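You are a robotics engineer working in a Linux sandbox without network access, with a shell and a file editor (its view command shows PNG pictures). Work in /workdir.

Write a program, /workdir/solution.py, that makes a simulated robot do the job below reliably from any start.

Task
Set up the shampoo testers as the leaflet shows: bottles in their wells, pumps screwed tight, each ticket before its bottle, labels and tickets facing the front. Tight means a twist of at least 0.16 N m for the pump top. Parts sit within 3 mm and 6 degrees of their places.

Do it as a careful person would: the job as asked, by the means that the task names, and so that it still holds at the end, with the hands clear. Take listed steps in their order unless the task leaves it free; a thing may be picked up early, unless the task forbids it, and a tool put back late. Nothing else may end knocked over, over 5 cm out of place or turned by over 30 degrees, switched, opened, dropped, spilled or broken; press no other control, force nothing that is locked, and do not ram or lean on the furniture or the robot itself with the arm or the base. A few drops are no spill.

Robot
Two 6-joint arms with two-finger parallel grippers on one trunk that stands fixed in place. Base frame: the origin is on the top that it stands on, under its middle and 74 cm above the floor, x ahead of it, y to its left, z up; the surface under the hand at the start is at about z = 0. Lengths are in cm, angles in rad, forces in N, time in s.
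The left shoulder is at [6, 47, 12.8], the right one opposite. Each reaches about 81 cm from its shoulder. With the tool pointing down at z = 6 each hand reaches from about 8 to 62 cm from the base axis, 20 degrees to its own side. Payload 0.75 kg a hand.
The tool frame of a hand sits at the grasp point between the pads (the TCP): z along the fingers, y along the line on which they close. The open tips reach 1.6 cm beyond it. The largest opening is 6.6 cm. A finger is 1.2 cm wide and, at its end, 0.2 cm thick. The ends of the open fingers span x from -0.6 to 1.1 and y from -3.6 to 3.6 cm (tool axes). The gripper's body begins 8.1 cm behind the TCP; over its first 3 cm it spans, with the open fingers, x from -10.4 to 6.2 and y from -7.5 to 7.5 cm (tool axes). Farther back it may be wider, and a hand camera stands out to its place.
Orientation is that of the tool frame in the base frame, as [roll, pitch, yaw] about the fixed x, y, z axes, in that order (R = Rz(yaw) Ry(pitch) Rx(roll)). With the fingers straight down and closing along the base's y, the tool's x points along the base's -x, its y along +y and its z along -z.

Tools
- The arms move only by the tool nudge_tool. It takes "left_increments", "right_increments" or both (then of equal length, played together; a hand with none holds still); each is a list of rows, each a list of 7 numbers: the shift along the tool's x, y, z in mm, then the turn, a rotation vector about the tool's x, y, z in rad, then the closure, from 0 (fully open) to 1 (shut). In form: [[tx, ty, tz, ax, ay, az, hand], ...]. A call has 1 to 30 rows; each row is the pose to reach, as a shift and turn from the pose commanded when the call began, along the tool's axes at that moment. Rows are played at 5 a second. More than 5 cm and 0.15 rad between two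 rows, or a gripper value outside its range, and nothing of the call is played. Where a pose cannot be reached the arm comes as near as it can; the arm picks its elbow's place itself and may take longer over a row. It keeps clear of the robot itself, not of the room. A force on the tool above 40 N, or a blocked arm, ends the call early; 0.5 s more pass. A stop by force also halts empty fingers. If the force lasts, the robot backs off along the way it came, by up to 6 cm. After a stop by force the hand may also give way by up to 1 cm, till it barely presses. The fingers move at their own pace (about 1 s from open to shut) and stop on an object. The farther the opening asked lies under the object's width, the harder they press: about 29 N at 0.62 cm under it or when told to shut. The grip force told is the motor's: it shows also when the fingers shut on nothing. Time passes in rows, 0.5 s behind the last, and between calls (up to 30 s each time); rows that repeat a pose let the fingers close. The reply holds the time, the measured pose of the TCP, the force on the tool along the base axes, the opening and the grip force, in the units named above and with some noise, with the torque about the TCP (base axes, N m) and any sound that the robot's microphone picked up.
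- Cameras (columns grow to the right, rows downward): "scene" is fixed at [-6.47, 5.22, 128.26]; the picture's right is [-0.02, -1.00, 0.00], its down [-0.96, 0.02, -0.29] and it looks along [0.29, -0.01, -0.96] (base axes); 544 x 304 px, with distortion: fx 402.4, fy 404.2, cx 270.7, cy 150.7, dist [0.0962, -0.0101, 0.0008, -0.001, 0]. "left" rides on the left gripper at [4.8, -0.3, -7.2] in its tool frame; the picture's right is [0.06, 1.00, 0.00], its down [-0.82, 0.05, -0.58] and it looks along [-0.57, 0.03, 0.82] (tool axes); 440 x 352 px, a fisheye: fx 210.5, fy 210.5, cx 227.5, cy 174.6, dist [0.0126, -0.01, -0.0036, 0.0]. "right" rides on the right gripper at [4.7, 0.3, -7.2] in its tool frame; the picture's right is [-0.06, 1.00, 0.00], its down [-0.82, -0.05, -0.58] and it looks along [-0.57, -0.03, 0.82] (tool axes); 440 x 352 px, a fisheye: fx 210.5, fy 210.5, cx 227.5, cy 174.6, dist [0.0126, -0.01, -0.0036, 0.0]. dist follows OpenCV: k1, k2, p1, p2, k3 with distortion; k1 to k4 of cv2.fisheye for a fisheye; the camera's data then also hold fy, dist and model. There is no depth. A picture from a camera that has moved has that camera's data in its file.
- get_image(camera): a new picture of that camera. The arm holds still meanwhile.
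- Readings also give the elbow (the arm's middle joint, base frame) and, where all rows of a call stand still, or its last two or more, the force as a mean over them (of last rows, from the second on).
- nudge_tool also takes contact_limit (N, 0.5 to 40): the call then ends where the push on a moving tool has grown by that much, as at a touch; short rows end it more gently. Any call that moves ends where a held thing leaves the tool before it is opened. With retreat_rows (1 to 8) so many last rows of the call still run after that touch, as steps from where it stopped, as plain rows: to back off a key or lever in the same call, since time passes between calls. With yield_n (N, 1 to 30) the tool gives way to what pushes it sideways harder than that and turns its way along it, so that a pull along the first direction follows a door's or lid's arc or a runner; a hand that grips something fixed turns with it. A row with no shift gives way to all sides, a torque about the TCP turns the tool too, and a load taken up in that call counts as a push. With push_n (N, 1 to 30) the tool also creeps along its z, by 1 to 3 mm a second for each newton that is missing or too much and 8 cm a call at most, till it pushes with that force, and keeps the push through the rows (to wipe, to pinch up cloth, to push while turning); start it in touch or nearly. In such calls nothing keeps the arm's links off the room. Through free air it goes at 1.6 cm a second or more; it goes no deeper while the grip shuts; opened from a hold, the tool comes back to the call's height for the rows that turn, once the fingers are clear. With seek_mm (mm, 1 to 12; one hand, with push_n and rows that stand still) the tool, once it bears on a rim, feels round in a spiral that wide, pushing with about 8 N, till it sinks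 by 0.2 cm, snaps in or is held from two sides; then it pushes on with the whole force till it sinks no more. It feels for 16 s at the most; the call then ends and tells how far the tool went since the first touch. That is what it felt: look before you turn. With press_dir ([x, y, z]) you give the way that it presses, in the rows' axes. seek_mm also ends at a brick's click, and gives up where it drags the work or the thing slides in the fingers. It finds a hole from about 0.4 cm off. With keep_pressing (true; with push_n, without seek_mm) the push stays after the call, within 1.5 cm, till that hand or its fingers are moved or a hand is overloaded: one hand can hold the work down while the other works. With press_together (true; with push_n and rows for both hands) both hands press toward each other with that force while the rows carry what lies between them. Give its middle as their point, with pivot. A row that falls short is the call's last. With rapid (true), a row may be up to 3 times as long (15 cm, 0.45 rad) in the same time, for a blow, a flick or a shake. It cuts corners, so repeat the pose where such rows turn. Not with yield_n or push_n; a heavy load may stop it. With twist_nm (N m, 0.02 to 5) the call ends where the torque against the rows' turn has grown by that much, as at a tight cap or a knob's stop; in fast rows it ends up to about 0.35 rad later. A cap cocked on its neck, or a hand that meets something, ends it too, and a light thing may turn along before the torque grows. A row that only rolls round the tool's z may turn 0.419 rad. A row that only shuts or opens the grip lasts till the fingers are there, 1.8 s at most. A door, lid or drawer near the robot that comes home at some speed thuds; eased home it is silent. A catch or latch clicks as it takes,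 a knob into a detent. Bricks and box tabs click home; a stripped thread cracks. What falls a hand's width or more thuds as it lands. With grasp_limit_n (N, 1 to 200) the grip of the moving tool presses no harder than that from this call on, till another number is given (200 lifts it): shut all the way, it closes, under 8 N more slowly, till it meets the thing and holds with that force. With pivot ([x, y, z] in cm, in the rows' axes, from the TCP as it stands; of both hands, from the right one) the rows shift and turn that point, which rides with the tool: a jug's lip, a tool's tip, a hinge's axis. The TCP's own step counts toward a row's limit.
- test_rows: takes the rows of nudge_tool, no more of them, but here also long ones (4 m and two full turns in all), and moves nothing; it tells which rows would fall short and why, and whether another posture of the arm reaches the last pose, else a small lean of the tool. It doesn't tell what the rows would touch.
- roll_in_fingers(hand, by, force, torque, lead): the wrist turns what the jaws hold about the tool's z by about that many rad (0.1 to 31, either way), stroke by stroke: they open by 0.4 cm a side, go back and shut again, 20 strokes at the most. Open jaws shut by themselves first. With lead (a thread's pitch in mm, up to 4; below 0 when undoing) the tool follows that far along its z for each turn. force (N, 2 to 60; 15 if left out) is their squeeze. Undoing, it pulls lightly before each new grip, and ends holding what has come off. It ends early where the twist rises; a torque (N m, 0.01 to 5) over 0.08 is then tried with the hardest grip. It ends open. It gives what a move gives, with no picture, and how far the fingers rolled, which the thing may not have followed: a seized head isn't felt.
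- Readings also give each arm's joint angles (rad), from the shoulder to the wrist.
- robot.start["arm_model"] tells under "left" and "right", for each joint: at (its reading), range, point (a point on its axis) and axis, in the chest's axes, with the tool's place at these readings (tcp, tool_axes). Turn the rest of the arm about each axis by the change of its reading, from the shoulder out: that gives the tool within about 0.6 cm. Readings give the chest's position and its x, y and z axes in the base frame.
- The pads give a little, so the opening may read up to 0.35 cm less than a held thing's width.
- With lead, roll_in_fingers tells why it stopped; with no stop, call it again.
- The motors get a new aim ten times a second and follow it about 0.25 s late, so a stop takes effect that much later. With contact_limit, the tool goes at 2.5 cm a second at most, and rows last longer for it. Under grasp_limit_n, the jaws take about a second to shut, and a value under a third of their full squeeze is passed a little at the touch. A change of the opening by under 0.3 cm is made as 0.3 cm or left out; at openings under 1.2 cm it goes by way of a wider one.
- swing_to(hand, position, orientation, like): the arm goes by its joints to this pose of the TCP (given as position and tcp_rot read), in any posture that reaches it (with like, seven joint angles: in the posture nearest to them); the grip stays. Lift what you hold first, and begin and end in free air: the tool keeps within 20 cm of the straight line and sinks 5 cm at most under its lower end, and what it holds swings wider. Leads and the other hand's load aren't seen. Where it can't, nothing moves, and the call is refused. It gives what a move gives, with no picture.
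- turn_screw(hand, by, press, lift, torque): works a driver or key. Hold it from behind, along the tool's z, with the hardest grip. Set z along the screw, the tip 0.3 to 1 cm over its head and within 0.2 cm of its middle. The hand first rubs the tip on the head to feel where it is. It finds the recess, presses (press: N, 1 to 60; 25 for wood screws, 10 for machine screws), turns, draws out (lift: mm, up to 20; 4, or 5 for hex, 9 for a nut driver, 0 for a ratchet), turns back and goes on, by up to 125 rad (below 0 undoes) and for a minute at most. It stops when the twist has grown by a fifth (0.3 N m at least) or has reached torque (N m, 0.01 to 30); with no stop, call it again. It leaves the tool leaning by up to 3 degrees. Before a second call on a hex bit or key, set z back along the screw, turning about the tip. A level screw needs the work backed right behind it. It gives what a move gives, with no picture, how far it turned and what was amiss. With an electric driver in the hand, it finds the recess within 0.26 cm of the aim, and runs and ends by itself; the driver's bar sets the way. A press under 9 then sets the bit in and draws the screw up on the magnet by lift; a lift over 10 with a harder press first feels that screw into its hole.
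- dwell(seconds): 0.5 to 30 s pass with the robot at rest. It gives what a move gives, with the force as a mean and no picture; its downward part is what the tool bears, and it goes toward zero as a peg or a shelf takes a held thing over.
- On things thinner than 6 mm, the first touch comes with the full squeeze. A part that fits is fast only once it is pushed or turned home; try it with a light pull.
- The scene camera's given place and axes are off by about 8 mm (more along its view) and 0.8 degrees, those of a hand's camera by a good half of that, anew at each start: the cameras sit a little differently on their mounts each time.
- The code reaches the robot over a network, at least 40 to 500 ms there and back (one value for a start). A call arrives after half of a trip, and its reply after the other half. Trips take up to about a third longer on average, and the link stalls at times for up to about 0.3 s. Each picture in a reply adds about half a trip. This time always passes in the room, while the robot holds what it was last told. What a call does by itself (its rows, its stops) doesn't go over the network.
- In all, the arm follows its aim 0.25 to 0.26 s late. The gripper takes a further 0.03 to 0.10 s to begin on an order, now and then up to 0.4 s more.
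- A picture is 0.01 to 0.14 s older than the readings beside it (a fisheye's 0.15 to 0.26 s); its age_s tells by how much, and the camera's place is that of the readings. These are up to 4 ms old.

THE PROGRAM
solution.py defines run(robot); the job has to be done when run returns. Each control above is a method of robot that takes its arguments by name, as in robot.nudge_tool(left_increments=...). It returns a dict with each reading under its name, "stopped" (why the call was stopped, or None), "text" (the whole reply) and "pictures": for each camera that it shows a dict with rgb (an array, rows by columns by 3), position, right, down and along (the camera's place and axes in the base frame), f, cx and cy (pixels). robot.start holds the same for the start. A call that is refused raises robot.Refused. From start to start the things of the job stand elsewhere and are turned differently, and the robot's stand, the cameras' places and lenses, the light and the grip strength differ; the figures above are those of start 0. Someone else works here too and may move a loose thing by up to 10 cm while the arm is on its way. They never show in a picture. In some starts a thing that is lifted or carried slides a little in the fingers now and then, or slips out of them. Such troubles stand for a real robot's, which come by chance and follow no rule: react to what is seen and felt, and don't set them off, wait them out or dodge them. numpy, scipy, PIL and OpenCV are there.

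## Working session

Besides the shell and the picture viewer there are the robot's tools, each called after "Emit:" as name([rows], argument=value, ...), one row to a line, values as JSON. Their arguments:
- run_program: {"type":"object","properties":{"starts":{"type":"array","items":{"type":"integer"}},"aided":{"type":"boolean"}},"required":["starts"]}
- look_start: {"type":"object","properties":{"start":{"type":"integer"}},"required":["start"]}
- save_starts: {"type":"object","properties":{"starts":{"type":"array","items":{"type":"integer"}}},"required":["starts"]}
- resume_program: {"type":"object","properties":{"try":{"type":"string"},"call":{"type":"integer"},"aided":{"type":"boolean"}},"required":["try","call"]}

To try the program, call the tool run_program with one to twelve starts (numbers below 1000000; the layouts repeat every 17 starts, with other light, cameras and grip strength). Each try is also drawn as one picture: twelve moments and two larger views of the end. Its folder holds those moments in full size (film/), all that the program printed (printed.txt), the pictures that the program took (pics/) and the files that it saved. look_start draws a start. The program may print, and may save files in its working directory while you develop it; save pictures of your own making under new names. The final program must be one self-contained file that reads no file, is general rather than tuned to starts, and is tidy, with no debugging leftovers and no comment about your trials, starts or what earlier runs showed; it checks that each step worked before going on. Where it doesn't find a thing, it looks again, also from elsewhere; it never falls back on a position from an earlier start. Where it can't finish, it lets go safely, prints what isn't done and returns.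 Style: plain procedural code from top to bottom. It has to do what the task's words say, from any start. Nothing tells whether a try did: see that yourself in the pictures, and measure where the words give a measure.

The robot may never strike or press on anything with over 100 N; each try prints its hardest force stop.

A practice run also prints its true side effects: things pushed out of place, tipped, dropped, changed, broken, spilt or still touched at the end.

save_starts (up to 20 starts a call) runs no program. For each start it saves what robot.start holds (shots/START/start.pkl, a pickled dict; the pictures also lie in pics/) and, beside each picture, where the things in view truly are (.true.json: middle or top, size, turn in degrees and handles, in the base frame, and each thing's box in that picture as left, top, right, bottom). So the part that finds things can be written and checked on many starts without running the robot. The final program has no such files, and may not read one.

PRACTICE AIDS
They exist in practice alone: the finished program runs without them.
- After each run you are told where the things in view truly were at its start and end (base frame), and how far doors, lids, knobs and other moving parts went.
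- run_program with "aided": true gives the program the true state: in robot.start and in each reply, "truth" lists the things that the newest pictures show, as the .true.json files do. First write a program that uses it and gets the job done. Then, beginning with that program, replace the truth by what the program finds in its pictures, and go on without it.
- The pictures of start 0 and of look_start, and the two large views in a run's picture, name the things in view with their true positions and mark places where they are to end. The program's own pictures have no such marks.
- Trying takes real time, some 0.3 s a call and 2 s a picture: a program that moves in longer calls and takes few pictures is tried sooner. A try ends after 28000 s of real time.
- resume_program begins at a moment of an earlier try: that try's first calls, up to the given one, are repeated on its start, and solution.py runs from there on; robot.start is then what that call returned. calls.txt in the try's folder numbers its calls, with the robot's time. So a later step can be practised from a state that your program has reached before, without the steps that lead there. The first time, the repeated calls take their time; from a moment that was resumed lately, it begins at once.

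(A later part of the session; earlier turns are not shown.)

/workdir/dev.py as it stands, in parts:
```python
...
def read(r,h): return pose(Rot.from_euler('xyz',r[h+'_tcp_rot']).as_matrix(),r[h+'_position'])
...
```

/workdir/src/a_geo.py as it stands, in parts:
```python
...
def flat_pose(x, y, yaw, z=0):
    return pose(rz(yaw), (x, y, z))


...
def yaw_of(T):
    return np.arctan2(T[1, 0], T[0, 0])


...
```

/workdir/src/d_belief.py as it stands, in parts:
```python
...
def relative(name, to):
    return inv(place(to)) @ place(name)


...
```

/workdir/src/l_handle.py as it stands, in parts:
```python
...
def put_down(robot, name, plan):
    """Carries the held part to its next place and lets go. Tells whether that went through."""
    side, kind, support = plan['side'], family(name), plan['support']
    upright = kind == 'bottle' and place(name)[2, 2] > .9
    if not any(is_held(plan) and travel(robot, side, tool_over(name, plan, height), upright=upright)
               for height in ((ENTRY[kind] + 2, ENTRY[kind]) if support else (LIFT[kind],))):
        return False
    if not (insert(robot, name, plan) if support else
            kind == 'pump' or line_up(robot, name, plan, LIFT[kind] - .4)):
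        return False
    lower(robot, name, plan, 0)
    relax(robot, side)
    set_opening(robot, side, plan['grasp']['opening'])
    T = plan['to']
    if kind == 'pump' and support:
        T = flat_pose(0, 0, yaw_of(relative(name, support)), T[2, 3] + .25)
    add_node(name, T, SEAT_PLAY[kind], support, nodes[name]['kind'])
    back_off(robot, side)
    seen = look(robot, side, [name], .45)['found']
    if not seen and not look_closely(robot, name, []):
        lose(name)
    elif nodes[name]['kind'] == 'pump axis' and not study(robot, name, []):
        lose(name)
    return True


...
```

```bash
cd /workdir && cp -r src tmp/src_ctx7a && cat src/h_plan.py && sed -n 1,200p src/j_things.py
```

```text
# ---------------------------------------------------------------- planning a move of a thing
# A grasp is the tool's pose in the thing's frame. The ease of a step runs from 0 (impossible)
# to 1 (ample room for the arm and its joints).

APPROACH = 5.5
LIFT = {'bottle': 3.6, 'ticket': 2.8, 'pump': 2}
ENTRY = {'bottle': 3.6, 'ticket': 2.5, 'pump': 9.8}


def make_grasp(T, width, opening, cost, final=True):
    return dict(T=T, width=width, opening=opening, cost=cost, final=final)


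def pump_roll(T):
    """The turn about a pump's axis that brings its x on top."""
    return np.arctan2(T[2, 1], T[2, 0])


def bottle_grasps():
    return [make_grasp(pose(rz(quarter * np.pi / 2) @ ry(rad(tilt)) @ DOWN, (0, 0, 7.2)), 4.32,
                       opening, (tilt / 60) ** 2 + 6.2 - opening)
            for quarter, tilt, opening in product(range(4), range(-60, 61, 15), (6.2, 5.5))]


def ticket_grasps(T):
    """By the faces at the top edge; a ticket that lies flat is taken by its side edges."""
    out, up = [], np.sign(T[2, 1])
    for half, tilt, x in product((0, np.pi), (0, -12, 12, -25, 25, -40, 40), (0, -1.6, 1.6)):
        G = pose(rz(half) @ ry(rad(tilt)) @ DOWN, (x, 0, TICKET_TOP - 1.1))
        out.append(make_grasp(G @ shift(z=-1.3), .3, 1.7, (tilt / 45) ** 2 + abs(x) / 4))
    for half, tilt in product((0, np.pi), rad([40, 50, 60])) if abs(T[2, 1]) > .7 else ():
        G = pose(rz(up * np.pi / 2) @ ry(tilt) @ DOWN @ rz(half), (0, -up * .15, 3.6))
        tip = 1.45 + (.25 + .4 * np.cos(tilt)) / np.sin(tilt)
        out.append(make_grasp(G @ shift(z=-tip), 6, FULL_OPENING, 1, False))
    return out


def pump_grasps(T, nozzle_known):
    """By the collar, or by the tube to draw the pump out into the open."""
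    def grip(z, tilt, lean, swing, back):
        R = rz(pump_roll(T) + rad(lean)) @ ry(rad(tilt)) @ DOWN @ rz(rad(swing))
        return pose(R, (0, 0, z)) @ shift(z=-back)

    lying, out = abs(T[2, 2]) < .6, []
    leans = ((0, -7, 7, -13, 13) if lying else range(0, 360, 20)) if nozzle_known else ()
    for tilt, lean, swing in product(range(40, 141, 10), leans, (0, 180)):
        askew = lying * abs(lean) / 13
        cost = ((tilt - 65) / 60) ** 2 + .8 * askew + .2 * (swing == 0)
        out.append(make_grasp(grip(.8, tilt, lean, swing, .55 + .45 * askew), 3.1, 4.6 - .5 * askew,
                              cost, tilt <= 90))
    random = np.random.default_rng(0)
    for k in range(1600):
        z = -1.2 if k % 5 == 0 else random.uniform(-7.4, -2.9)
        tilt, lean, swing = random.normal([90, 0, 0], [25, 22 if lying else 180, 5])
        cost = 1 + ((tilt - 90) / 70) ** 2 + lying * abs(lean) / 60 + abs(swing) / 20 - z / 8
        width = .9 if z > -2 else .4
        out.append(make_grasp(grip(z, tilt, lean, swing + 180 * (k % 2), 1.05), width, width + 1.1,
                              cost, False))
    return out


def grasps_of(name):
    kind, T = nodes[name]['kind'], place(name)
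    grasps = (bottle_grasps() if 'bottle' in name else ticket_grasps(T) if 'ticket' in name
              else pump_grasps(T, kind == 'pump'))
    own = room_of(SHAPES[kind]['boxes'])
    return [g for g in grasps if gaps(hand_spheres(g['T'], g['opening']), own).min() > .1]


def ease(side, poses, opening, room, load=None):
    postures, least = [], 1
    for T in poses:
        postures.append(inverse(side, T))
        if joint_room(postures[-1]) <= .04:
            return 0
        least = min(least, (joint_room(postures[-1]) - .03) / .15, (postures[-1][2] - .38) / .35)
    if abs(np.diff(postures, axis=0)).max(initial=0) > 1.2:
        return 0
    for q in postures:
        least = min(least, clearance(side, q, opening, room, load) - .1)
        if least <= 0:
            return 0
    return least


def ease_at(side, name, grasp, T, height, room):
    """The ease of reaching a thing at T with open fingers and of lifting it this high."""
    at = T @ grasp['T']
    least = ease(side, [at @ shift(z=-back) for back in (0, 1.8, 3.6, APPROACH)], grasp['opening'],
                 room)
    if least:
        least = min(least, ease(side, [shift(z=height * s) @ at for s in (.5, 1)], grasp['width'],
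                                room))
        before, after = (gaps(filling(name, shift(z=z) @ T), room).min()
                         for z in (0, height))
        least *= after > min(.1, before - .3)
    return least


def rest_slots():
    return [place('rest') @ shift(k * REST_PITCH, 0, REST_FLOOR) for k in (-1, 0, 1)]


def resting_places(name, room):
    """Poses in which a thing can be put down for a while, the roomier ones first."""
    T = place(name)
    if family(name) == 'ticket':
        taken = [place(other)[:3, 3] for other in things() if 'ticket' in other and other != name]
        return [S @ pose(rz(half)) for S in rest_slots() for half in (0, np.pi)
                if all(norm(p - S[:3, 3]) > 4 for p in taken)]
    lying = np.eye(4)
    if family(name) == 'pump':
        roll = pump_roll(T)
        nozzle = np.clip(wrap(roll + np.pi / 2), -1.8, 1.8)
        lying = pose(ry(-np.pi / 2) @ rz(np.pi / 2 - nozzle), (0, 0, COLLAR_RADIUS))
    found = []
    for x, y, yaw in product(range(12, 50, 3), range(-36, 40, 3), rad(np.arange(0, 360, 30))):
        X = flat_pose(x, y, yaw) @ lying
        gap = gaps(filling(name, X), room).min()
        if gap > 2.5:
            found.append((norm(X[:2, 3] - T[:2, 3]) / 15 - min(gap, 6) / 2, X))
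    return [X for _, X in sorted(found, key=lambda entry: entry[0])]


def can_carry(side, name, grasp, start, end, room):
    load = filling(name, inv(grasp['T']))
    a, b = (inverse(side, T @ grasp['T']) for T in (start, end))
    upright = family(name) == 'bottle' and start[2, 2] > .9
    return find_path(side, a, b, grasp['width'], room, load, upright) is not None


def alike(A, B):
    distance, angle = apart(A, B)
    return distance < 1.5 and angle < .2


def distinct(entries, count):
    """The cheapest of the entries (cost, arm, grasp, ...) whose arms or grasps differ clearly."""
    kept = []
    for entry in sorted(entries, key=lambda entry: entry[0]):
        if len(kept) < count and not any(entry[1] == other[1] and alike(entry[2]['T'], other[2]['T'])
                                         for other in kept):
            kept.append(entry)
    return kept


def plan_move(name, support, goals):
    """The next move of a part: to one of its goals on the support if possible, else to a rest.

    Returns the arm, the grasp, the next support and the pose on it, or None."""
    T, kind, grasps = place(name), family(name), grasps_of(name)
    goals = [place(support) @ goal for goal in goals]
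    rooms = {side: obstacles(side, [name]) for side in MIRROR}

    def effort(side, grasp, X, height):
        value = ease_at(side, name, grasp, X, height, rooms[side])
        failures = sum(side == arm and alike(X @ grasp['T'], tool) for arm, tool in belief['failed'])
        return 2 * (1 - value) ** 2 + failures if value else np.inf

    def cheapest(options, under, height, final):
        for cost, side, grasp, X in sorted(options, key=lambda option: option[0])[:20]:
            if can_carry(side, name, grasp, shift(z=LIFT[kind]) @ T, shift(z=height) @ X, rooms[side]):
                return dict(cost=cost, side=side, grasp=grasp, start=T, support=under,
                            to=inv(place(under)) @ X, final=final)

    picks, ends, direct, detours = [], [], [], []
    for side, grasp in product(MIRROR, grasps):
        pick = grasp['cost'] + effort(side, grasp, T, LIFT[kind])
        puts = sorted((effort(side, grasp, X, ENTRY[kind]), k)
                      for k, X in enumerate(goals * grasp['final']))
        puts = [(put, goals[k]) for put, k in puts[:3] if put < np.inf]
        ends += [(grasp['cost'] + put, side, grasp) for put, _ in puts[:1]]
        if pick < np.inf:
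            picks.append((pick, side, grasp))
            direct += [(pick + put, side, grasp, X) for put, X in puts]
    best = cheapest(direct, support, ENTRY[kind], True)
    if best and best['cost'] < 1.6 or not picks:
        return best
    picks, ends = distinct(picks, 10), distinct(ends, 24)
    for X in resting_places(name, rooms['left']):
        firsts = [(pick + effort(side, grasp, X, LIFT[kind]), side, grasp) for pick, side, grasp in picks]
        firsts = [first for first in firsts if first[0] < np.inf]
        if firsts:
            second = min([5] + [end + effort(side, grasp, X, LIFT[kind]) for end, side, grasp in ends])
            detours += [(1 + first + second, side, grasp, X) for first, side, grasp in firsts[:2]]
        if sum(detour[0] < picks[0][0] + 4 for detour in detours) >= 40:
            break
    detour = cheapest(detours, 'rest' if kind == 'ticket' else None, LIFT[kind], False)
    return min(filter(None, [best, detour]), key=lambda plan: plan['cost'], default=None)


# ---------------------------------------------------------------- the things of the job

LEVEL = np.eye(4)
LYING_PUMP = pose(ry(np.pi / 2), (0, 0, COLLAR_RADIUS))
LYING_BOTTLE = pose(ry(np.pi / 2), (0, 0, 2.16))
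LYING_TICKET = pose(rx(np.pi / 2), (0, 0, .15))
LEAFLET_BOTTLES = [(-3.1, 21.7), (.3, 21), (3.7, 20.2)]
PUMPS = ['pump 1', 'pump 2', 'pump 3']
WORK_AREA = (GRID[..., 0] > 2) & (GRID[..., 0] < 64) & (GRID[..., 1] < 54)


def is_known(name):
    return name in nodes and nodes[name]['kind'] is not None


def learn_from(views, name):
    """Tracks a thing through earlier views, the fullest first, to refine it and the cameras."""
    now, kind, good = belief['reply'], nodes[name]['kind'], 0
    for view in sorted(views, key=lambda v: -shown(v, kind, place(name))):
        take_readings(view['reply'])
        good += track(view, name, .6)['good']
    for view in views:
        take_readings(view['reply'])
        view['pose'] = place(view['camera'] + ' camera')
    take_readings(now)
    return good


def best_fit(views, kind, guesses, covariance_of):
    fits = [match(views, kind, T, covariance_of(T), surroundings()) for T in guesses]
    return max((fit for fit in fits if fit['amount'] > 15), key=lambda fit: fit['quality'],
               default=dict(quality=0))


def find_stand(views):
    """The stand comes first: it tells how the cameras really sit."""
    for T in by_colour(views, 'stand', 'dark', turned(LEVEL, 5, 180), [STAND_TOP - .1], 1,
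                       GRID[..., 0] > 14):
        fullest, scores = sorted(views, key=lambda view: -shown(view, 'stand', T))[:4], []
        for X in turned(LEVEL, 180):
            add_node('stand', T @ X, loose_on_top(T, 2, 4), None, 'stand')
            scores.append(np.mean([
                match([view], 'stand', T @ X, uncertainty('stand', view['camera'] + ' camera'))['quality']
                for view in fullest]))
        add_node('stand', T @ pose(rz(np.pi * np.argmax(scores))), loose_on_top(T, 2, 4), None, 'stand')
        if max(scores) < .65 or learn_from(views, 'stand') < 2:
            forget('stand')


def find_fixture(views, name, area=WORK_AREA):
    if name == 'leaflet':
        guesses = by_edges(views, name, [flat_pose(60, 8, rad(yaw)) for yaw in range(-110, -69, 4)],
                           (14, 30), 4, 1)
    else:
        colour, heights = {'rest': ('wood', [1, 2]), 'holder': ('white', [.3, 9.6])}[name]
        guesses = by_colour(views, name, colour, turned(LEVEL, 5, 180), heights, 3, area)
    fit = best_fit(views, name, guesses, lambda T: loose_on_top(T, 1, 4))
    if fit['quality'] > .37:
        add_node(name, fit['T'], loose_on_top(fit['T'], .3, 1), None, name)


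def read_leaflet(views):
    """The hues from left to right, as seen from the stand's front; None if they are unclear."""
    face = place('leaflet') @ LEAFLET_FACE @ inv(front_face(0))
    seen = [{hue: face_colour(views, hue, face, patch_of((x - .5, x + .8), 0, (z - 1, z + 1.4)), ())[0]
             for hue in HUES} for x, z in LEAFLET_BOTTLES]
    scores = {order: sum(colours[hue] for colours, hue in zip(seen, order))
              for order in permutations(HUES)}
    first, second = sorted(scores, key=scores.get, reverse=True)[:2]
    belief['lf'] = scores[first], scores[second]
    if scores[first] > .5 and scores[first] > scores[second] + .15:
        return first


def find_bottle(views, hue, area=WORK_AREA):
    body = hue + ' body'
    guesses = (by_colour(views, body, hue, turned(LEVEL, 15, 90), [2, 5, 8], 2, area)
               + by_colour(views, body, hue, turned(LYING_BOTTLE, 10), [1, 3], 2, area))
    fit = best_fit(views, body, guesses, lambda T: loose_on_top(T, .8, 12))
    if fit['quality'] > .5:
        add_node(hue + ' bottle', fit['T'], loose_on_top(fit['T'], .25, 3), None, body)


def find_ticket(views, hue):
    card, face = hue + ' card', patch_of((-2.7, 2.7), -.16, (2.1, 4.9))
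    colours = [max(face_colour(views, hue, T @ X, face, surroundings())[0] for X in turned(LEVEL, 180))
               for T in rest_slots()]
    belief['tc'] = colours
    fit = best_fit(views, card, [rest_slots()[np.argmax(colours)]],
                   lambda T: spread((.3, .2, .1), (5, .5, 2)))
    if fit['quality'] > .4:
        add_node(hue + ' ticket', inv(place('rest')) @ fit['T'],
                 spread((.2, .1, .05), (3, .5, 1.5)), 'rest', card)


def find_pumps(views, names, area=WORK_AREA):
    """Pumps are white: on the top they show by their colour, on the holder by their edges."""
    guesses = by_colour(views, 'pump axis', 'white', turned(LYING_PUMP, 10), [1.5], 9 * len(names),
                        area, surroundings())
    if is_known('holder'):
        H = place('holder')
        guesses += by_edges(views, 'pump axis', [shift(*H[:2, 3], .4) @ T for T in turned(LYING_PUMP, 15)],
                            abs(H[:2, :2]) @ [5, 12], 8)
    fits = [match(views, 'pump axis', T, spread(.5, (7, 7, FIXED)), surroundings()) for T in guesses]
    names = list(names)
    for fit in sorted(fits, key=lambda fit: -fit['quality'] * min(fit['amount'] / 100, 1)):
        collar = apply(fit['T'], [0, 0, .9])
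        free = gaps(np.array([[*collar, 0]]), room_of(boxes_of(things()))).min() > 1
        if names and free and fit['quality'] > .45 and 1 < collar[2] < 4:
            add_node(names.pop(0), fit['T'], spread(.3, (3, 3, FIXED)), None, 'pump axis')
            belief.setdefault('pq', []).append(fit['quality'])


def find_fallen(views, name, area):
    """Searches for a part in any pose and at any height, wherever its colour shows."""
    hue, part = name.split()[0], family(name)
    kind, colour, size, bulk = {'bottle': (hue + ' body', hue, 4.5, 4.5),
                                'ticket': (hue + ' card', hue, 4, 2.6),
                                'pump': ('pump axis', 'white', 3, 1.4)}[part]
    similar = {'pump': ('pump', 'holder'), 'almond': ('almond', 'rest')}.get(hue, (hue,))
    known = [thing for thing in surroundings() if thing[0].split()[0] in (*similar, 'leaflet')]
    room = room_of(boxes_of(things()) + [(shift(z=-50), np.array([99., 99, 50]), 0)])
    tilted = [pose(rx(rad(tilt)) @ ry(rad(roll))) @ shift(z=-bulk) for tilt, roll in
              (product((0, 30, 60, 90), (0, 90)) if part == 'ticket' else product(range(0, 181, 30), [0]))]
    A = adjoint(shift(z=bulk))
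    wide, fits = A @ spread(.7, 11) @ A.T, []
    for middle in blobs(views, colour, size, 3, area, known):
        guesses = [shift(*middle) @ T for X in tilted for T in turned(X, 30)]
        guesses = [T for T in guesses if gaps(filling(name, T), room).min() > -2.5]
        near = sorted(views, key=lambda view: -sum(shown(view, kind, T) for T in guesses[::9]))[:4]
        fits += [match(near, kind, T, wide, surroundings()) for T in guesses]
    fits = [match(views, kind, fit['T'], spread(.2, 3), surroundings())
            for fit in sorted(fits, key=lambda fit: -fit['merit'])[:6] if fit['merit'] > 0]
    fit = max(fits, key=lambda fit: fit['merit'], default=dict(quality=0))
    belief['ff'] = fit['quality']
    if fit['quality'] > .45:
        add_node(name, fit['T'], spread(.25, 3), None, kind)


def turn_node(name, angle, kind):
    """Turns a thing's own frame about its z, once its front is known."""
    node, F = nodes[name], np.eye(len(belief['P']))
    F[node['slot'], node['slot']] = adjoint(pose(rz(-angle)))
    belief['P'] = F @ belief['P'] @ F.T
    node.update(T=node['T'] @ pose(rz(angle)), kind=kind)


def find_label(views, name):
    """The label is on the side that least shows the thing's hue. Tells whether that is clear."""
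    hue, plain = name.split()[0], []
    sides, label = ((4, patch_of((-1, 1), -2.17, (4.6, 7.8))) if 'bottle' in name
                    else (2, patch_of((-2, 2), -.16, (2.8, 4.2))))
    for X in turned(LEVEL, 360 / sides):
        colour, weight = face_colour(views, hue, place(name) @ X, label, surroundings([name]))
        plain.append((colour * weight + .06) / (weight + .15))
    first, second = sorted(plain)[:2]
    belief['plain'] = plain
    if second - first > .27 and first < .42:
        turn_node(name, np.argmin(plain) * 2 * np.pi / sides, name)
        return True
    return False


def find_nozzle(views, name):
    """Tries the pump's nozzle all round its axis. Tells whether one way fits clearly best."""
    rolls, T = rad(np.arange(0, 360, 15)), place(name)
    fits = [match(views, 'nozzle', T @ pose(rz(roll)), spread(.06, (.5, .5, 6)),
                  surroundings([name]) + [('pump axis', T)]) for roll in rolls]
    scores = np.array([fit['quality'] * fit['amount'] / (fit['amount'] + 8) for fit in fits])
    best = scores.argmax()
    belief['nz'] = (scores[best], scores[abs(wrap(rolls - rolls[best])) > .7].max())
    if scores[best] > max(.45, .1 + scores[abs(wrap(rolls - rolls[best])) > .7].max()):
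        turn_node(name, yaw_of(inv(T) @ fits[best]['T']), 'pump')
        loosen(name, spread(FIXED, (FIXED, FIXED, 6)))
        return True
    return False


def map_clutter(views):
    """Whatever else stands on the top counts as a box as high as a bottle."""
    known = surroundings()
    odd = votes(views, [unexplained(view, known) for view in views], 'odd', 1) > .6
    cells = np.c_[GRID.reshape(-1, 2), np.tile([1.5, 0], (odd.size, 1))]
    odd &= (gaps(cells, room_of(boxes_of(things()) + ROBOT_BOXES)) > 3).reshape(odd.shape)
    odd &= (GRID[..., 0] > 4) & ~area_round(SHOULDER['left'], 19) & ~area_round(SHOULDER['right'], 19)
    odd = cv2.morphologyEx(np.uint8(odd), cv2.MORPH_OPEN, np.ones((5, 5), np.uint8))
    belief['clutter'] = []
    for outline in cv2.findContours(odd, cv2.RETR_EXTERNAL, cv2.CHAIN_APPROX_NONE)[0]:
        corners = GRID[outline[:, 0, 1], outline[:, 0, 0]]
        low, high = corners.min(0), corners.max(0)
        belief['clutter'].append((shift(*(low + high) / 2), np.r_[(high - low) / 2 + .5, 11.5], 0))
```

```bash
cd /workdir && python - <<'E'
import re
p='src/l_handle.py'; s=open(p).read()
s=s.replace("""        T = flat_pose(0, 0, yaw_of(relative(name, support)), T[2, 3] + .25)
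""","""        T = flat_pose(0, 0, yaw_of(relative(name, support)), T[2, 3] + .25)
        belief['screwed'][support] = 0
        belief['tight'].discard(support)
""")
open(p,'w').write(s)
E
python -c "import lib, harness; print('ok')"
```

```text
ok
```

Emit:
run_program(starts=[43,44,45,46,47,48,49,50], aided=true)

```text
start 43: the program ran to its end; ended at 1892 s after 825 calls; force stops 0; side effects: none; picture: runs/039_start43/film.png
truly, at the start (base frame, cm): tester stand middle [30.7, 18.4, 1.7], turned -97.0 degrees; wild fig tester middle [28.4, 46.9, 5.3], turned -95.0 degrees; wild fig ticket middle [13.2, 21.1, 3.1], turned -67.0 degrees; olive leaf tester middle [43.3, 40.7, 5.3], turned -147.0 degrees; olive leaf ticket middle [16.2, 14.3, 3.1], turned -67.0 degrees; almond tester middle [19.5, 44.0, 5.3], turned -25.0 degrees; almond ticket middle [10.3, 28.0, 3.1], turned -67.0 degrees; pump top middle [24.7, 3.8, 2.0], turned 62.0 degrees; pump top middle [39.0, 4.2, 1.3], turned 103.0 degrees; pump top middle [42.1, -11.0, 1.3], turned -38.0 degrees; lane divider middle [31.5, 57.0, 5.9], turned 0.0 degrees; divider rest middle [31.5, 57.0, 1.5], turned 0.0 degrees; new bud box middle [31.8, 68.2, 3.8], turned -93.0 degrees; new bud box middle [23.0, 68.2, 3.8], turned 86.0 degrees; ticket rest middle [13.2, 21.1, 1.1], turned -67.0 degrees; new bud box middle [40.6, 68.2, 3.8], turned -82.0 degrees
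truly, at the end (base frame, cm): tester stand middle [30.7, 18.4, 1.7], turned -97.0 degrees; wild fig tester middle [33.7, 27.6, 6.1], turned -97.0 degrees; wild fig ticket middle [27.3, 28.4, 4.2], turned -97.0 degrees; olive leaf tester middle [32.6, 18.2, 6.1], turned -96.0 degrees; olive leaf ticket middle [26.1, 18.3, 5.1], turned -98.0 degrees; almond tester middle [31.4, 8.8, 6.1], turned -97.0 degrees; almond ticket middle [25.1, 9.3, 5.0], turned -96.0 degrees; pump top middle [33.7, 26.9, 7.6], turned 1.0 degrees; pump top middle [32.2, 18.8, 7.6], turned -150.0 degrees; pump top middle [32.1, 9.0, 7.6], turned 104.0 degrees; lane divider middle [31.5, 57.0, 5.9], turned 0.0 degrees; divider rest middle [31.5, 57.0, 1.5], turned 0.0 degrees; new bud box middle [23.0, 68.2, 3.8], turned 86.0 degrees; new bud box middle [31.8, 68.2, 3.8], turned -93.0 degrees; ticket rest middle [13.3, 21.2, 1.1], turned -66.0 degrees; new bud box middle [40.6, 68.2, 3.8], turned -82.0 degrees
est[9.76 -4.62 2.08 yaw-0 tilt12] true[9.42 -4.49 foot1.6 yaw1 tilt19]
 808  1860    look#147 stand:73/93 almond t:94/44 est[9.80 -4.61 5.00 yaw-0 tilt13] true[9.32 -4.50 foot4.4 yaw0 tilt19]
 808  1860   put_down almond ticket <left tilt12 w0.3 c1.2 final>
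 811  1865    look#148 almond t:98/45 stand:84/109 est[9.62 -4.71 6.24 yaw-0 tilt1] true[9.73 -4.55 foot6.2 yaw0 tilt6]
 815  1871    look#149 almond t:95/45 stand:77/109 est[9.52 -4.74 3.65 yaw0 tilt1] true[9.63 -4.56 foot3.6 yaw1 tilt5]
 817  1877    lower 0.9 -> True 1.16 Fz 9.6
 818  1879    lower 0 -> True 0.06 Fz 8.9
 823  1886    look#150 stand:72/181 almond t:98/32~0.2,7 est[9.46 -4.67 1.43 yaw-0 tilt7] true[9.71 -4.45 foot1.6 yaw1 tilt20]
The testers are set up.
VERDICT FAIL 1891s 825 calls fb 0.1/0/0 ft 0.1/0/0 fp 13.4 ob 0.2/1/0 ot 1.1/-1/23! op 13.4 ab 0.1/0/0 at 0.9/1/20! ap 13.4
settles 89 err pct [0.1  0.15 0.18 0.35] calls 0.7 {'left': array([6., 9., 7., 3., 2., 4.]), 'right': array([ 6., 10.,  7.,  3.,  3.,  5.])}

start 44: the program ran to its end; ended at 2024 s after 972 calls; force stops 0; side effects: none; picture: runs/039_start44/film.png
truly, at the start (base frame, cm): tester stand middle [41.9, 19.2, 1.7], turned -78.0 degrees; wild fig tester middle [36.1, 41.3, 5.3], turned -106.0 degrees; wild fig ticket middle [19.9, 21.2, 3.1], turned -89.0 degrees; olive leaf tester middle [46.9, 42.1, 5.3], turned -116.0 degrees; olive leaf ticket middle [20.0, 13.7, 3.1], turned -89.0 degrees; almond tester middle [26.6, 44.1, 5.3], turned -33.0 degrees; almond ticket middle [19.7, 28.7, 3.1], turned -89.0 degrees; pump top middle [22.3, -0.7, 1.6], turned 6.0 degrees; pump top middle [36.2, -14.3, 1.3], turned 116.0 degrees; pump top middle [15.4, 10.3, 1.9], turned -92.0 degrees; ticket rest middle [19.9, 21.2, 1.1], turned -89.0 degrees; lane divider middle [36.5, 57.0, 5.9], turned 0.0 degrees; divider rest middle [36.5, 57.0, 1.5], turned 0.0 degrees
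truly, at the end (base frame, cm): tester stand middle [41.9, 19.2, 1.7], turned -78.0 degrees; wild fig tester middle [41.7, 28.9, 6.1], turned -79.0 degrees; wild fig ticket middle [35.3, 28.0, 4.9], turned -77.0 degrees; olive leaf tester middle [43.6, 19.7, 6.1], turned -79.0 degrees; olive leaf ticket middle [37.4, 18.3, 5.0], turned -78.0 degrees; almond tester middle [45.7, 10.2, 6.1], turned -78.0 degrees; almond ticket middle [39.3, 9.0, 4.2], turned -78.0 degrees; pump top middle [45.7, 10.9, 7.6], turned -175.0 degrees; pump top middle [42.4, 28.7, 7.6], turned 77.0 degrees; pump top middle [43.8, 20.4, 7.6], turned 166.0 degrees; lane divider middle [36.5, 57.0, 5.9], turned 0.0 degrees; divider rest middle [36.5, 57.0, 1.5], turned 0.0 degrees; new bud box middle [28.0, 68.2, 3.8], turned 86.0 degrees; ticket rest middle [19.8, 21.2, 1.1], turned -90.0 degrees; new bud box middle [36.8, 68.2, 3.8], turned -93.0 degrees; new bud box middle [45.6, 68.2, 3.8], turned -82.0 degrees
 look#169 
 958  1956   look#170 stand:87/79 
 958  1956   recheck_fixtures  -> None 
 958  1956   find_fallen pump 3 True 0.51 [36.72 56.2  12.07] [ 0.81 -0.    0.59] (43s)
 958  1956   study pump 3
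 961  1992    look#171 pump 3:53/56~1.6,2 
 964  1996    look#172 stand:68/74 pump 3:24/79! 
 967  2004    look#173 stand:76/31 pump 3:33/39! 
 970  2011    look#174 stand:62/65! pump 3:49/71! 
 970  2011   study -> False 
 970  2011   find pump 3 -> False (9s)
 970  2011  put_in_place -> False 
 970  2011  put_in_place pump 1 almond bottle
 970  2011  put_in_place -> False 
 970  2011  put_in_place pump 2 almond bottle
 970  2011  put_in_place -> False 
Not done: putting a pump on the almond bottle, and all later steps.
VERDICT FAIL 2024s 972 calls fb 0.1/-1/0 ft 0.8/1/16! fp 13.4 ob 0.1/-1/0 ot 0.8/0/19! op 13.4 ab 0.1/0/0 at 0.1/0/3 ap 13.4
settles 81 err pct [0.11 0.14 0.2  0.33] calls 1.0 {'left': array([ 7., 14.,  9.,  1.,  3.,  3.]), 'right': array([ 4., 12.,  7.,  2.,  3.,  6.])}

start 45: the program ran to its end; ended at 1894 s after 844 calls; force stops 0; side effects: none; picture: runs/039_start45/film.png
truly, at the start (base frame, cm): tester stand middle [36.9, 10.2, 1.7], turned -98.0 degrees; wild fig tester middle [36.1, 33.2, 5.3], turned -93.0 degrees; wild fig ticket middle [20.7, 17.3, 3.1], turned -110.0 degrees; olive leaf tester middle [44.0, 34.9, 5.3], turned -126.0 degrees; olive leaf ticket middle [18.2, 10.3, 3.1], turned -110.0 degrees; almond tester middle [17.0, 36.3, 5.3], turned -43.0 degrees; almond ticket middle [23.2, 24.4, 3.1], turned -110.0 degrees; pump top middle [46.0, -23.4, 1.3], turned -77.0 degrees; pump top middle [21.8, -19.7, 1.2], turned 106.0 degrees; pump top middle [46.2, -10.6, 1.3], turned -98.0 degrees; pump holder middle [34.6, -13.2, 4.9], turned -98.0 degrees; ticket rest middle [20.7, 17.3, 1.1], turned -110.0 degrees; lane divider middle [36.5, 52.0, 5.9], turned 0.0 degrees; divider rest middle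 [36.5, 52.0, 1.5], turned 0.0 degrees; leaflet middle [64.2, 22.9, 13.3], turned -85.0 degrees
truly, at the end (base frame, cm): tester stand middle [36.9, 10.2, 1.7], turned -98.0 degrees; wild fig tester middle [40.0, 19.3, 6.1], turned -98.0 degrees; wild fig ticket middle [20.7, 17.3, 3.1], turned -110.0 degrees; olive leaf tester middle [38.7, 9.9, 6.1], turned -99.0 degrees; olive leaf ticket middle [18.2, 10.3, 3.1], turned -110.0 degrees; almond tester middle [38.8, -1.7, 8.7], turned -95.0 degrees; almond ticket middle [23.2, 24.4, 3.1], turned -110.0 degrees; pump top middle [40.7, 19.3, 7.6], turned 85.0 degrees; pump top middle [38.8, 10.7, 7.6], turned 173.0 degrees; pump top middle [38.3, -2.2, 10.2], turned -47.0 degrees; lane divider middle [36.5, 52.0, 5.9], turned 0.0 degrees; new bud box middle [28.0, 63.2, 3.8], turned 86.0 degrees; divider rest middle [36.5, 52.0, 1.5], turned 0.0 degrees; new bud box middle [36.8, 63.2, 3.8], turned -93.0 degrees; ticket rest middle [20.7, 17.3, 1.1], turned -110.0 degrees; new bud box middle [45.6, 63.2, 3.8], turned -82.0 degrees
yaw-1 tilt0] true[-9.44 1.80 foot0.8 yaw0 tilt0]
 829  1866   look#148 stand:92/230 olive bo:79/32 est[-0.04 1.75 1.21 yaw-2 tilt0] true[0.05 1.82 foot0.8 yaw-1 tilt0]
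 831  1871   go_to off 1.22 [-0.41 -0.54 -1.01]
 833  1872   look#149 stand:64/133! almond b:59/80 
 836  1877   look#150 stand:43/102! fig tick:90/30~0.2,3 
 839  1881   look#151 stand:56/106! olive ti:87/30~0.2,4 
 842  1887   look#152 almond t:87/28~0.3,2 
 842  1887  put_in_place fig bottle stand
 842  1887  put_in_place olive bottle stand
 842  1887  put_in_place almond bottle stand
 842  1887   plan_move almond bottle stand -> None 
 842  1887  put_in_place -> False 
Not done: putting the almond bottle into its well, and all later steps.
VERDICT FAIL 1894s 844 calls fb 0.1/0/0 ft 13.3/-12/0! fp 13.4 ob 0.1/-1/0 ot 14.1/-12/0! op 13.4 ab 3.7/3/0! at 24.3/-12/0! ap None!
settles 67 err pct [0.12 0.17 0.26 0.49] calls 1.1 {'left': array([ 6., 15.,  9.,  2.,  2.,  9.]), 'right': array([ 7., 19., 16.,  4.,  3.,  9.])}

start 46: the program ran to its end; ended at 1798 s after 750 calls; force stops 0; side effects: none; picture: runs/039_start46/film.png
truly, at the start (base frame, cm): tester stand middle [33.7, -1.3, 1.7], turned -91.0 degrees; wild fig tester middle [36.3, 27.2, 5.3], turned -70.0 degrees; wild fig ticket middle [23.2, -2.6, 3.1], turned -88.0 degrees; olive leaf tester middle [48.1, 24.8, 5.3], turned -141.0 degrees; olive leaf ticket middle [23.4, -10.1, 3.1], turned -88.0 degrees; almond tester middle [28.9, 19.4, 5.3], turned -8.0 degrees; almond ticket middle [23.0, 4.9, 3.1], turned -88.0 degrees; pump top middle [22.6, -31.5, 1.5], turned 76.0 degrees; pump top middle [13.5, -17.0, 1.3], turned 171.0 degrees; pump top middle [48.0, 1.5, 1.3], turned 93.0 degrees; pump holder middle [32.9, -28.1, 4.9], turned -93.0 degrees; ticket rest middle [23.2, -2.6, 1.1], turned -88.0 degrees; leaflet middle [63.3, -4.8, 13.3], turned -94.0 degrees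; lane divider middle [36.5, 37.0, 5.9], turned 0.0 degrees; divider rest middle [36.5, 37.0, 1.5], turned 0.0 degrees
truly, at the end (base frame, cm): tester stand middle [33.7, -1.3, 1.7], turned -91.0 degrees; wild fig tester middle [35.7, 8.3, 6.1], turned -91.0 degrees; wild fig ticket middle [23.2, -2.6, 3.1], turned -88.0 degrees; olive leaf tester middle [35.7, 0.8, 6.2], turned -91.0 degrees; olive leaf ticket middle [23.4, -10.1, 3.1], turned -88.0 degrees; almond tester middle [35.4, -10.8, 6.1], turned -91.0 degrees; almond ticket middle [23.0, 4.9, 3.1], turned -88.0 degrees; pump top middle [35.0, 1.7, 7.4], turned -54.0 degrees; pump top middle [35.2, 7.8, 7.7], turned -37.0 degrees; pump top middle [50.3, 13.7, 1.3], turned -30.0 degrees; new bud box middle [28.0, 48.2, 3.8], turned 86.0 degrees; new bud box middle [36.8, 48.2, 3.8], turned -93.0 degrees; lane divider middle [36.5, 37.0, 5.9], turned 0.0 degrees; pump holder middle [32.9, -28.1, 4.9], turned -93.0 degrees; divider rest middle [36.5, 37.0, 1.5], turned 0.0 degrees; new bud box middle [45.6, 48.2, 3.8], turned -82.0 degrees
05   recheck_fixtures  -> None 
 726  1705   find_fallen olive bottle True 0.66 [35.39  3.24  8.64] [-0.01 -0.74 -0.67] (41s)
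 726  1705   study olive bottle
 729  1742    look#126 stand:48/185! olive bo:69/42~0.2,1 
 733  1754    look#127 stand:61/158! olive bo:83/52 
 736  1759    look#128 stand:68/209 olive bo:77/58 
 739  1767    look#129 stand:78/169 olive bo:83/60 
 742  1774    look#130 stand:87/212 olive bo:79/57~0.4,0 
 745  1781    look#131 stand:77/146 olive bo:61/53~0.3,1 
 748  1789    look#132 stand:69/234 olive bo:72/60 
 748  1789   study -> False 
 748  1789   find olive bottle -> False (3s)
 748  1789  put_in_place -> False 
Not done: putting the olive bottle into its well, and all later steps.
VERDICT FAIL 1797s 750 calls fb 0.2/0/2 ft 12.5/3/0! fp 13.5! ob 2.1/0/47! ot 10.6/3/0! op None! ab 0.1/0/0 at 16.7/3/0! ap None!
settles 49 err pct [0.13 0.15 0.22 0.32] calls 1.2 {'left': array([ 6., 14.,  6.,  2.,  2.,  6.]), 'right': array([ 5., 13.,  9.,  2.,  2.,  8.])}

start 47: the program ran to its end; ended at 2062 s after 950 calls; force stops 0; side effects: none; picture: runs/039_start47/film.png
truly, at the start (base frame, cm): tester stand middle [33.6, 9.9, 1.7], turned -90.0 degrees; wild fig tester middle [36.8, 31.2, 5.3], turned -51.0 degrees; wild fig ticket middle [19.9, 9.9, 3.1], turned -92.0 degrees; olive leaf tester middle [44.8, 30.6, 5.3], turned -36.0 degrees; olive leaf ticket middle [19.6, 2.4, 3.1], turned -92.0 degrees; almond tester middle [26.0, 38.7, 5.3], turned 74.0 degrees; almond ticket middle [20.2, 17.4, 3.1], turned -92.0 degrees; pump top middle [25.9, -12.6, 1.3], turned -33.0 degrees; pump top middle [28.0, -23.8, 0.8], turned -154.0 degrees; pump top middle [48.6, -6.5, 1.3], turned 51.0 degrees; pump holder middle [37.3, -15.4, 4.9], turned -90.0 degrees; ticket rest middle [19.9, 9.9, 1.1], turned -92.0 degrees; lane divider middle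 [36.5, 47.0, 5.9], turned 0.0 degrees; divider rest middle [36.5, 47.0, 1.5], turned 0.0 degrees; leaflet middle [64.2, 8.1, 13.3], turned -90.0 degrees; new bud box middle [36.8, 58.2, 3.8], turned -93.0 degrees
truly, at the end (base frame, cm): tester stand middle [33.6, 9.9, 1.7], turned -90.0 degrees; wild fig tester middle [35.5, 19.4, 6.1], turned -91.0 degrees; wild fig ticket middle [29.1, 19.4, 4.2], turned -90.0 degrees; olive leaf tester middle [35.5, 9.8, 6.1], turned -91.0 degrees; olive leaf ticket middle [29.0, 9.9, 4.2], turned -90.0 degrees; almond tester middle [35.4, 0.5, 6.1], turned -93.0 degrees; almond ticket middle [29.1, -0.5, 5.2], turned -89.0 degrees; pump top middle [35.5, 18.7, 7.6], turned 4.0 degrees; pump top middle [34.8, 0.1, 7.6], turned -59.0 degrees; pump top middle [35.6, 10.5, 7.6], turned 167.0 degrees; lane divider middle [36.5, 47.0, 5.9], turned 0.0 degrees; new bud box middle [28.0, 58.2, 3.8], turned 86.0 degrees; divider rest middle [36.5, 47.0, 1.5], turned 0.0 degrees; new bud box middle [36.8, 58.2, 3.8], turned -93.0 degrees; new bud box middle [45.6, 58.2, 3.8], turned -82.0 degrees; pump holder middle [37.4, -15.3, 4.9], turned -90.0 degrees
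aw3 tilt6] true[10.30 -4.60 foot6.1 yaw-2 tilt6]
 925  2009    look#154 almond t:71/56 stand:89/114 est[9.53 -4.66 3.65 yaw-1 tilt0] true[10.60 -4.80 foot4.0 yaw-5 tilt2]
 929  2016    lower 0.9 -> False 1.41 Fz 11.4
 932  2019    look#155 almond t:69/56 stand:82/115 est[9.35 -4.58 4.07 yaw1 tilt1] true[10.40 -4.70 foot4.3 yaw-4 tilt2]
 935  2022    look#156 almond t:70/56 stand:84/116 est[9.35 -4.68 3.68 yaw-0 tilt0] true[10.50 -4.80 foot3.9 yaw-5 tilt2]
 939  2028    lower 0.9 -> False 1.50 Fz 12.5
 939  2028    feel_in left
 943  2051    lower 0 -> False 1.17 Fz 17.3
 948  2057    look#157 stand:78/112 almond t:74/35~0.1,3 est[9.44 -4.64 1.60 yaw1 tilt2] true[10.40 -4.50 foot1.6 yaw1 tilt25]
The testers are set up.
VERDICT FAIL 2062s 950 calls fb 0.1/-1/0 ft 0.2/0/0 fp 13.4 ob 0.2/-1/0 ot 0.0/0/0 op 13.4 ab 0.1/-3/0 at 1.4/1/25! ap 13.4
settles 81 err pct [0.1  0.15 0.22 0.37] calls 1.0 {'left': array([ 5., 12.,  9.,  2.,  2.,  3.]), 'right': array([ 6., 18., 11.,  5.,  3.,  5.])}

start 48: the program ran to its end; ended at 1581 s after 820 calls; force stops 0; side effects: none; picture: runs/039_start48/film.png
truly, at the start (base frame, cm): tester stand middle [37.2, -2.2, 1.7], turned -72.0 degrees; wild fig tester middle [35.9, 23.5, 5.3], turned 22.0 degrees; wild fig ticket middle [23.0, -1.0, 3.1], turned -90.0 degrees; olive leaf tester middle [49.3, 22.8, 5.3], turned -128.0 degrees; olive leaf ticket middle [23.0, -8.5, 3.1], turned -90.0 degrees; almond tester middle [18.5, 16.8, 5.3], turned -61.0 degrees; almond ticket middle [23.0, 6.5, 3.1], turned -90.0 degrees; pump top middle [18.7, -26.4, 1.3], turned 165.0 degrees; pump top middle [15.5, -18.6, 1.3], turned -156.0 degrees; ticket rest middle [23.0, -1.0, 1.1], turned -90.0 degrees; pump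 holder middle [36.0, -29.9, 4.9], turned -92.0 degrees; leaflet middle [63.7, -7.4, 13.3], turned -92.0 degrees; lane divider middle [36.5, 37.0, 5.9], turned 0.0 degrees; divider rest middle [36.5, 37.0, 1.5], turned 0.0 degrees
truly, at the end (base frame, cm): tester stand middle [37.2, -2.2, 1.7], turned -72.0 degrees; wild fig tester middle [36.1, 7.3, 6.1], turned -73.0 degrees; wild fig ticket middle [30.0, 5.4, 4.2], turned -72.0 degrees; olive leaf tester middle [38.9, -1.8, 6.1], turned -73.0 degrees; olive leaf ticket middle [32.9, -3.8, 5.1], turned -73.0 degrees; almond tester middle [41.8, -10.7, 6.1], turned -73.0 degrees; almond ticket middle [35.7, -12.6, 4.2], turned -72.0 degrees; pump top middle [36.0, 6.6, 7.6], turned -5.0 degrees; pump top middle [38.3, -2.2, 7.6], turned -54.0 degrees; pump top middle [41.8, -10.0, 7.6], turned -179.0 degrees; new bud box middle [28.0, 48.2, 3.8], turned 86.0 degrees; lane divider middle [36.5, 37.0, 5.9], turned 0.0 degrees; new bud box middle [36.8, 48.2, 3.8], turned -93.0 degrees; divider rest middle [36.5, 37.0, 1.5], turned 0.0 degrees; pump holder middle [36.0, -29.9, 4.9], turned -92.0 degrees; new bud box middle [45.6, 48.2, 3.8], turned -82.0 degrees
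1561  tighten pump 2
 814  1572   look#136 stand:78/167 olive bo:85/38 pump 2:93/21 est[0.18 1.63 1.16 yaw-0 tilt0] true[0.14 1.74 foot0.8 yaw-1 tilt0]
 814  1572   see_nozzle True [1.27 0.52 0.  ] [-0.02  0.02  9.04] yaw17 sum22.9 true[yaw18 top13.4 tilt0]
 814  1572  put_in_place pump 3 almond bottle
 814  1572  tighten pump 3
 818  1577   look#137 stand:81/123 almond b:95/38 pump 3:69/24 est[9.52 1.86 1.17 yaw-1 tilt0] true[9.51 1.75 foot0.8 yaw-1 tilt0]
 818  1577   see_nozzle True [1.28 0.39 0.  ] [-0.03  0.04  9.09] yaw-105 sum12.6 true[yaw-107 top13.4 tilt0]
 818  1577  put_in_place fig ticket stand
 818  1577  put_in_place olive ticket stand
 818  1577  put_in_place almond ticket stand
The testers are set up.
VERDICT FAIL 1580s 820 calls fb 0.2/-1/0 ft 0.2/0/0 fp 13.4 ob 0.1/-1/0 ot 0.9/-1/20! op 13.4 ab 0.0/-1/0 at 0.1/0/0 ap 13.4
settles 81 err pct [0.12 0.18 0.24 0.38] calls 1.1 {'left': array([ 7., 13., 10.,  1.,  5.,  9.]), 'right': array([ 7., 11., 11.,  1.,  2.,  4.])}

start 49: the program ran to its end; ended at 1793 s after 887 calls; force stops 0; side effects: none; picture: runs/039_start49/film.png
truly, at the start (base frame, cm): tester stand middle [29.5, -1.0, 1.7], turned -90.0 degrees; wild fig tester middle [31.9, 23.4, 5.3], turned -76.0 degrees; wild fig ticket middle [14.0, 1.7, 3.1], turned -104.0 degrees; olive leaf tester middle [43.0, 16.4, 5.3], turned -111.0 degrees; olive leaf ticket middle [12.1, -5.5, 3.1], turned -104.0 degrees; almond tester middle [18.5, 23.9, 5.3], turned 3.0 degrees; almond ticket middle [15.9, 9.0, 3.1], turned -104.0 degrees; pump top middle [43.7, 0.8, 1.3], turned -90.0 degrees; pump top middle [21.7, -31.7, 1.3], turned -4.0 degrees; pump top middle [28.2, -29.5, 1.2], turned 48.0 degrees; pump holder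 middle [25.1, -25.7, 4.9], turned -89.0 degrees; leaflet middle [58.6, 1.0, 13.3], turned -86.0 degrees; ticket rest middle [14.0, 1.7, 1.1], turned -104.0 degrees; lane divider middle [31.5, 37.0, 5.9], turned 0.0 degrees; divider rest middle [31.5, 37.0, 1.5], turned 0.0 degrees
truly, at the end (base frame, cm): tester stand middle [29.5, -1.0, 1.7], turned -90.0 degrees; wild fig tester middle [31.4, 8.4, 6.1], turned -91.0 degrees; wild fig ticket middle [24.8, 8.5, 4.2], turned -90.0 degrees; olive leaf tester middle [31.2, -1.1, 6.1], turned -90.0 degrees; olive leaf ticket middle [20.6, -0.2, 0.2], turned -90.0 degrees; almond tester middle [31.2, -10.5, 6.1], turned -88.0 degrees; almond ticket middle [15.9, 8.8, 3.1], turned -104.0 degrees; pump top middle [31.0, -0.4, 7.6], turned -166.0 degrees; pump top middle [31.0, 9.1, 7.6], turned -149.0 degrees; pump top middle [31.4, -9.8, 7.6], turned 166.0 degrees; new bud box middle [23.0, 48.2, 3.8], turned 86.0 degrees; lane divider middle [31.5, 37.0, 5.9], turned 0.0 degrees; new bud box middle [31.8, 48.2, 3.8], turned -93.0 degrees; divider rest middle [31.5, 37.0, 1.5], turned 0.0 degrees; pump holder middle [25.1, -25.7, 4.9], turned -89.0 degrees; new bud box middle [40.6, 48.2, 3.8], turned -82.0 degrees
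4 est[0.17 1.70 1.16 yaw-0 tilt0] true[0.10 1.70 foot0.8 yaw0 tilt0]
 881  1784   see_nozzle True [1.25 0.48 0.  ] [-0.03  0.02  9.01] yaw-77 sum18.0 true[yaw-76 top13.4 tilt0]
 881  1784  put_in_place pump 3 almond bottle
 881  1784  tighten pump 3
 885  1789   look#157 stand:89/185 almond b:95/38 pump 3:88/19 est[9.54 1.59 1.22 yaw2 tilt1] true[9.50 1.70 foot0.8 yaw2 tilt0]
 885  1789   see_nozzle True [1.26 0.39 0.  ] [-0.03 -0.    8.93] yaw-104 sum12.4 true[yaw-104 top13.4 tilt0]
 885  1789  put_in_place fig ticket stand
 885  1789  put_in_place olive ticket stand
 885  1789   plan_move olive ticket stand -> None 
 885  1789  put_in_place -> False 
Not done: putting the olive ticket into its slot, and all later steps.
VERDICT FAIL 1793s 887 calls fb 0.2/-1/0 ft 0.0/0/3 fp 13.4 ob 0.1/0/0 ot 5.9/0/90! op 13.4 ab 0.1/2/0 at 21.3/-14/0! ap 13.4
settles 79 err pct [0.11 0.16 0.2  0.34] calls 1.3 {'left': array([ 8., 13.,  6.,  5.,  2.,  6.]), 'right': array([6., 9., 6., 3., 2., 3.])}

start 50: the program ran to its end; ended at 1508 s after 792 calls; force stops 0; side effects: none; picture: runs/039_start50/film.png
truly, at the start (base frame, cm): tester stand middle [35.3, 13.3, 1.7], turned -90.0 degrees; wild fig tester middle [34.1, 40.6, 5.3], turned -68.0 degrees; wild fig ticket middle [20.3, 16.8, 3.1], turned -81.0 degrees; olive leaf tester middle [50.6, 37.1, 5.3], turned -150.0 degrees; olive leaf ticket middle [21.4, 9.4, 3.1], turned -81.0 degrees; almond tester middle [23.7, 33.7, 5.3], turned -34.0 degrees; almond ticket middle [19.2, 24.2, 3.1], turned -81.0 degrees; pump top middle [31.4, -19.3, 0.8], turned -124.0 degrees; pump top middle [48.9, 6.9, 1.3], turned -19.0 degrees; pump top middle [19.0, -3.9, 1.3], turned -7.0 degrees; pump holder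 middle [35.1, -11.0, 4.9], turned -85.0 degrees; ticket rest middle [20.3, 16.8, 1.1], turned -81.0 degrees; lane divider middle [36.5, 52.0, 5.9], turned 0.0 degrees; divider rest middle [36.5, 52.0, 1.5], turned 0.0 degrees; leaflet middle [64.2, 9.4, 13.3], turned -86.0 degrees; new bud box middle [28.0, 63.2, 3.8], turned 86.0 degrees
truly, at the end (base frame, cm): tester stand middle [35.3, 13.3, 1.7], turned -90.0 degrees; wild fig tester middle [37.2, 22.8, 6.1], turned -92.0 degrees; wild fig ticket middle [30.7, 22.7, 4.2], turned -90.0 degrees; olive leaf tester middle [37.0, 13.4, 6.1], turned -90.0 degrees; olive leaf ticket middle [30.7, 13.2, 4.2], turned -90.0 degrees; almond tester middle [37.0, 3.8, 6.1], turned -89.0 degrees; almond ticket middle [30.8, 3.7, 4.2], turned -90.0 degrees; pump top middle [37.3, 4.4, 7.6], turned 157.0 degrees; pump top middle [37.2, 14.1, 7.6], turned 165.0 degrees; pump top middle [36.9, 22.1, 7.6], turned -23.0 degrees; new bud box middle [28.0, 63.2, 3.8], turned 86.0 degrees; divider rest middle [36.5, 52.0, 1.5], turned 0.0 degrees; new bud box middle [36.8, 63.2, 3.8], turned -93.0 degrees; ticket rest middle [20.0, 16.8, 1.1], turned -82.0 degrees; new bud box middle [45.6, 63.2, 3.8], turned -82.0 degrees; pump holder middle [35.1, -11.0, 4.9], turned -85.0 degrees
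and:82/129 fig tick:87/44~0.2,2 est[-9.29 -4.42 5.00 yaw1 tilt17] true[-9.90 -4.30 foot4.5 yaw1 tilt17]
 772  1478   put_down fig ticket <left tilt25 w0.3 c0.3 final>
 775  1482    look#137 fig tick:92/45 stand:73/141 est[-9.23 -4.63 6.30 yaw-0 tilt1] true[-9.10 -4.60 foot6.6 yaw0 tilt0]
 782  1491    look#138 fig tick:91/45 stand:67/139 est[-9.56 -4.68 3.71 yaw-0 tilt1] true[-9.30 -4.60 foot4.0 yaw0 tilt1]
 784  1495    lower 0.9 -> True 0.37 Fz 1.8
 785  1497    lower 0 -> True -0.29 Fz 10.5
 790  1503    look#139 stand:66/188 fig tick:97/51 est[-9.48 -4.64 1.61 yaw-0 tilt0] true[-9.40 -4.60 foot1.6 yaw0 tilt0]
 790  1503  put_in_place olive ticket stand
 790  1503  put_in_place almond ticket stand
The testers are set up.
VERDICT OK 1507s 792 calls fb 0.2/-2/0 ft 0.1/0/0 fp 13.4 ob 0.1/0/0 ot 0.1/0/0 op 13.4 ab 0.0/1/0 at 0.2/0/3 ap 13.4
settles 79 err pct [0.12 0.15 0.21 0.33] calls 1.1 {'left': array([ 5., 10.,  7.,  2.,  3.,  6.]), 'right': array([ 6., 13.,  9.,  2.,  2.,  6.])}
```

```bash
cd /workdir; grep -v '^$' runs/039_start47/printed.txt | grep -n -A45 'put_in_place almond ticket' | cut -c1-170 | head -90
```

```text
333: 900  1966  put_in_place almond ticket stand
334- 900  1966   plan_move almond ticket stand -> <left tilt25 w0.3 c0.3 final> 
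335- 900  1966   pick_up almond ticket <left tilt25 w0.3 c0.3 final>
336- 905  1980    look#150 stand:77/100 almond t:90/35 
337- 908  1984    look#151 stand:85/70 almond t:90/42 
338- 915  1994    look#152 stand:85/72 almond t:68/55~1.3,7 
339- 915  1994   put_down almond ticket <left tilt25 w0.3 c0.3 final>
340- 918  2000    look#153 almond t:69/56~0.3,6 stand:79/115 est[9.58 -4.60 5.94 yaw3 tilt6] true[10.30 -4.60 foot6.1 yaw-2 tilt6]
341- 925  2009    look#154 almond t:71/56 stand:89/114 est[9.53 -4.66 3.65 yaw-1 tilt0] true[10.60 -4.80 foot4.0 yaw-5 tilt2]
342- 929  2016    lower 0.9 -> False 1.41 Fz 11.4
343- 932  2019    look#155 almond t:69/56 stand:82/115 est[9.35 -4.58 4.07 yaw1 tilt1] true[10.40 -4.70 foot4.3 yaw-4 tilt2]
344- 935  2022    look#156 almond t:70/56 stand:84/116 est[9.35 -4.68 3.68 yaw-0 tilt0] true[10.50 -4.80 foot3.9 yaw-5 tilt2]
345- 939  2028    lower 0.9 -> False 1.50 Fz 12.5
346- 939  2028    feel_in left
347- 943  2051    lower 0 -> False 1.17 Fz 17.3
348- 948  2057    look#157 stand:78/112 almond t:74/35~0.1,3 est[9.44 -4.64 1.60 yaw1 tilt2] true[10.40 -4.50 foot1.6 yaw1 tilt25]
349-The testers are set up.
350-VERDICT FAIL 2062s 950 calls fb 0.1/-1/0 ft 0.2/0/0 fp 13.4 ob 0.2/-1/0 ot 0.0/0/0 op 13.4 ab 0.1/-3/0 at 1.4/1/25! ap 13.4
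351-settles 81 err pct [0.1  0.15 0.22 0.37] calls 1.0 {'left': array([ 5., 12.,  9.,  2.,  2.,  3.]), 'right': array([ 6., 18., 11.,  5.,  3.,  5.])}
```

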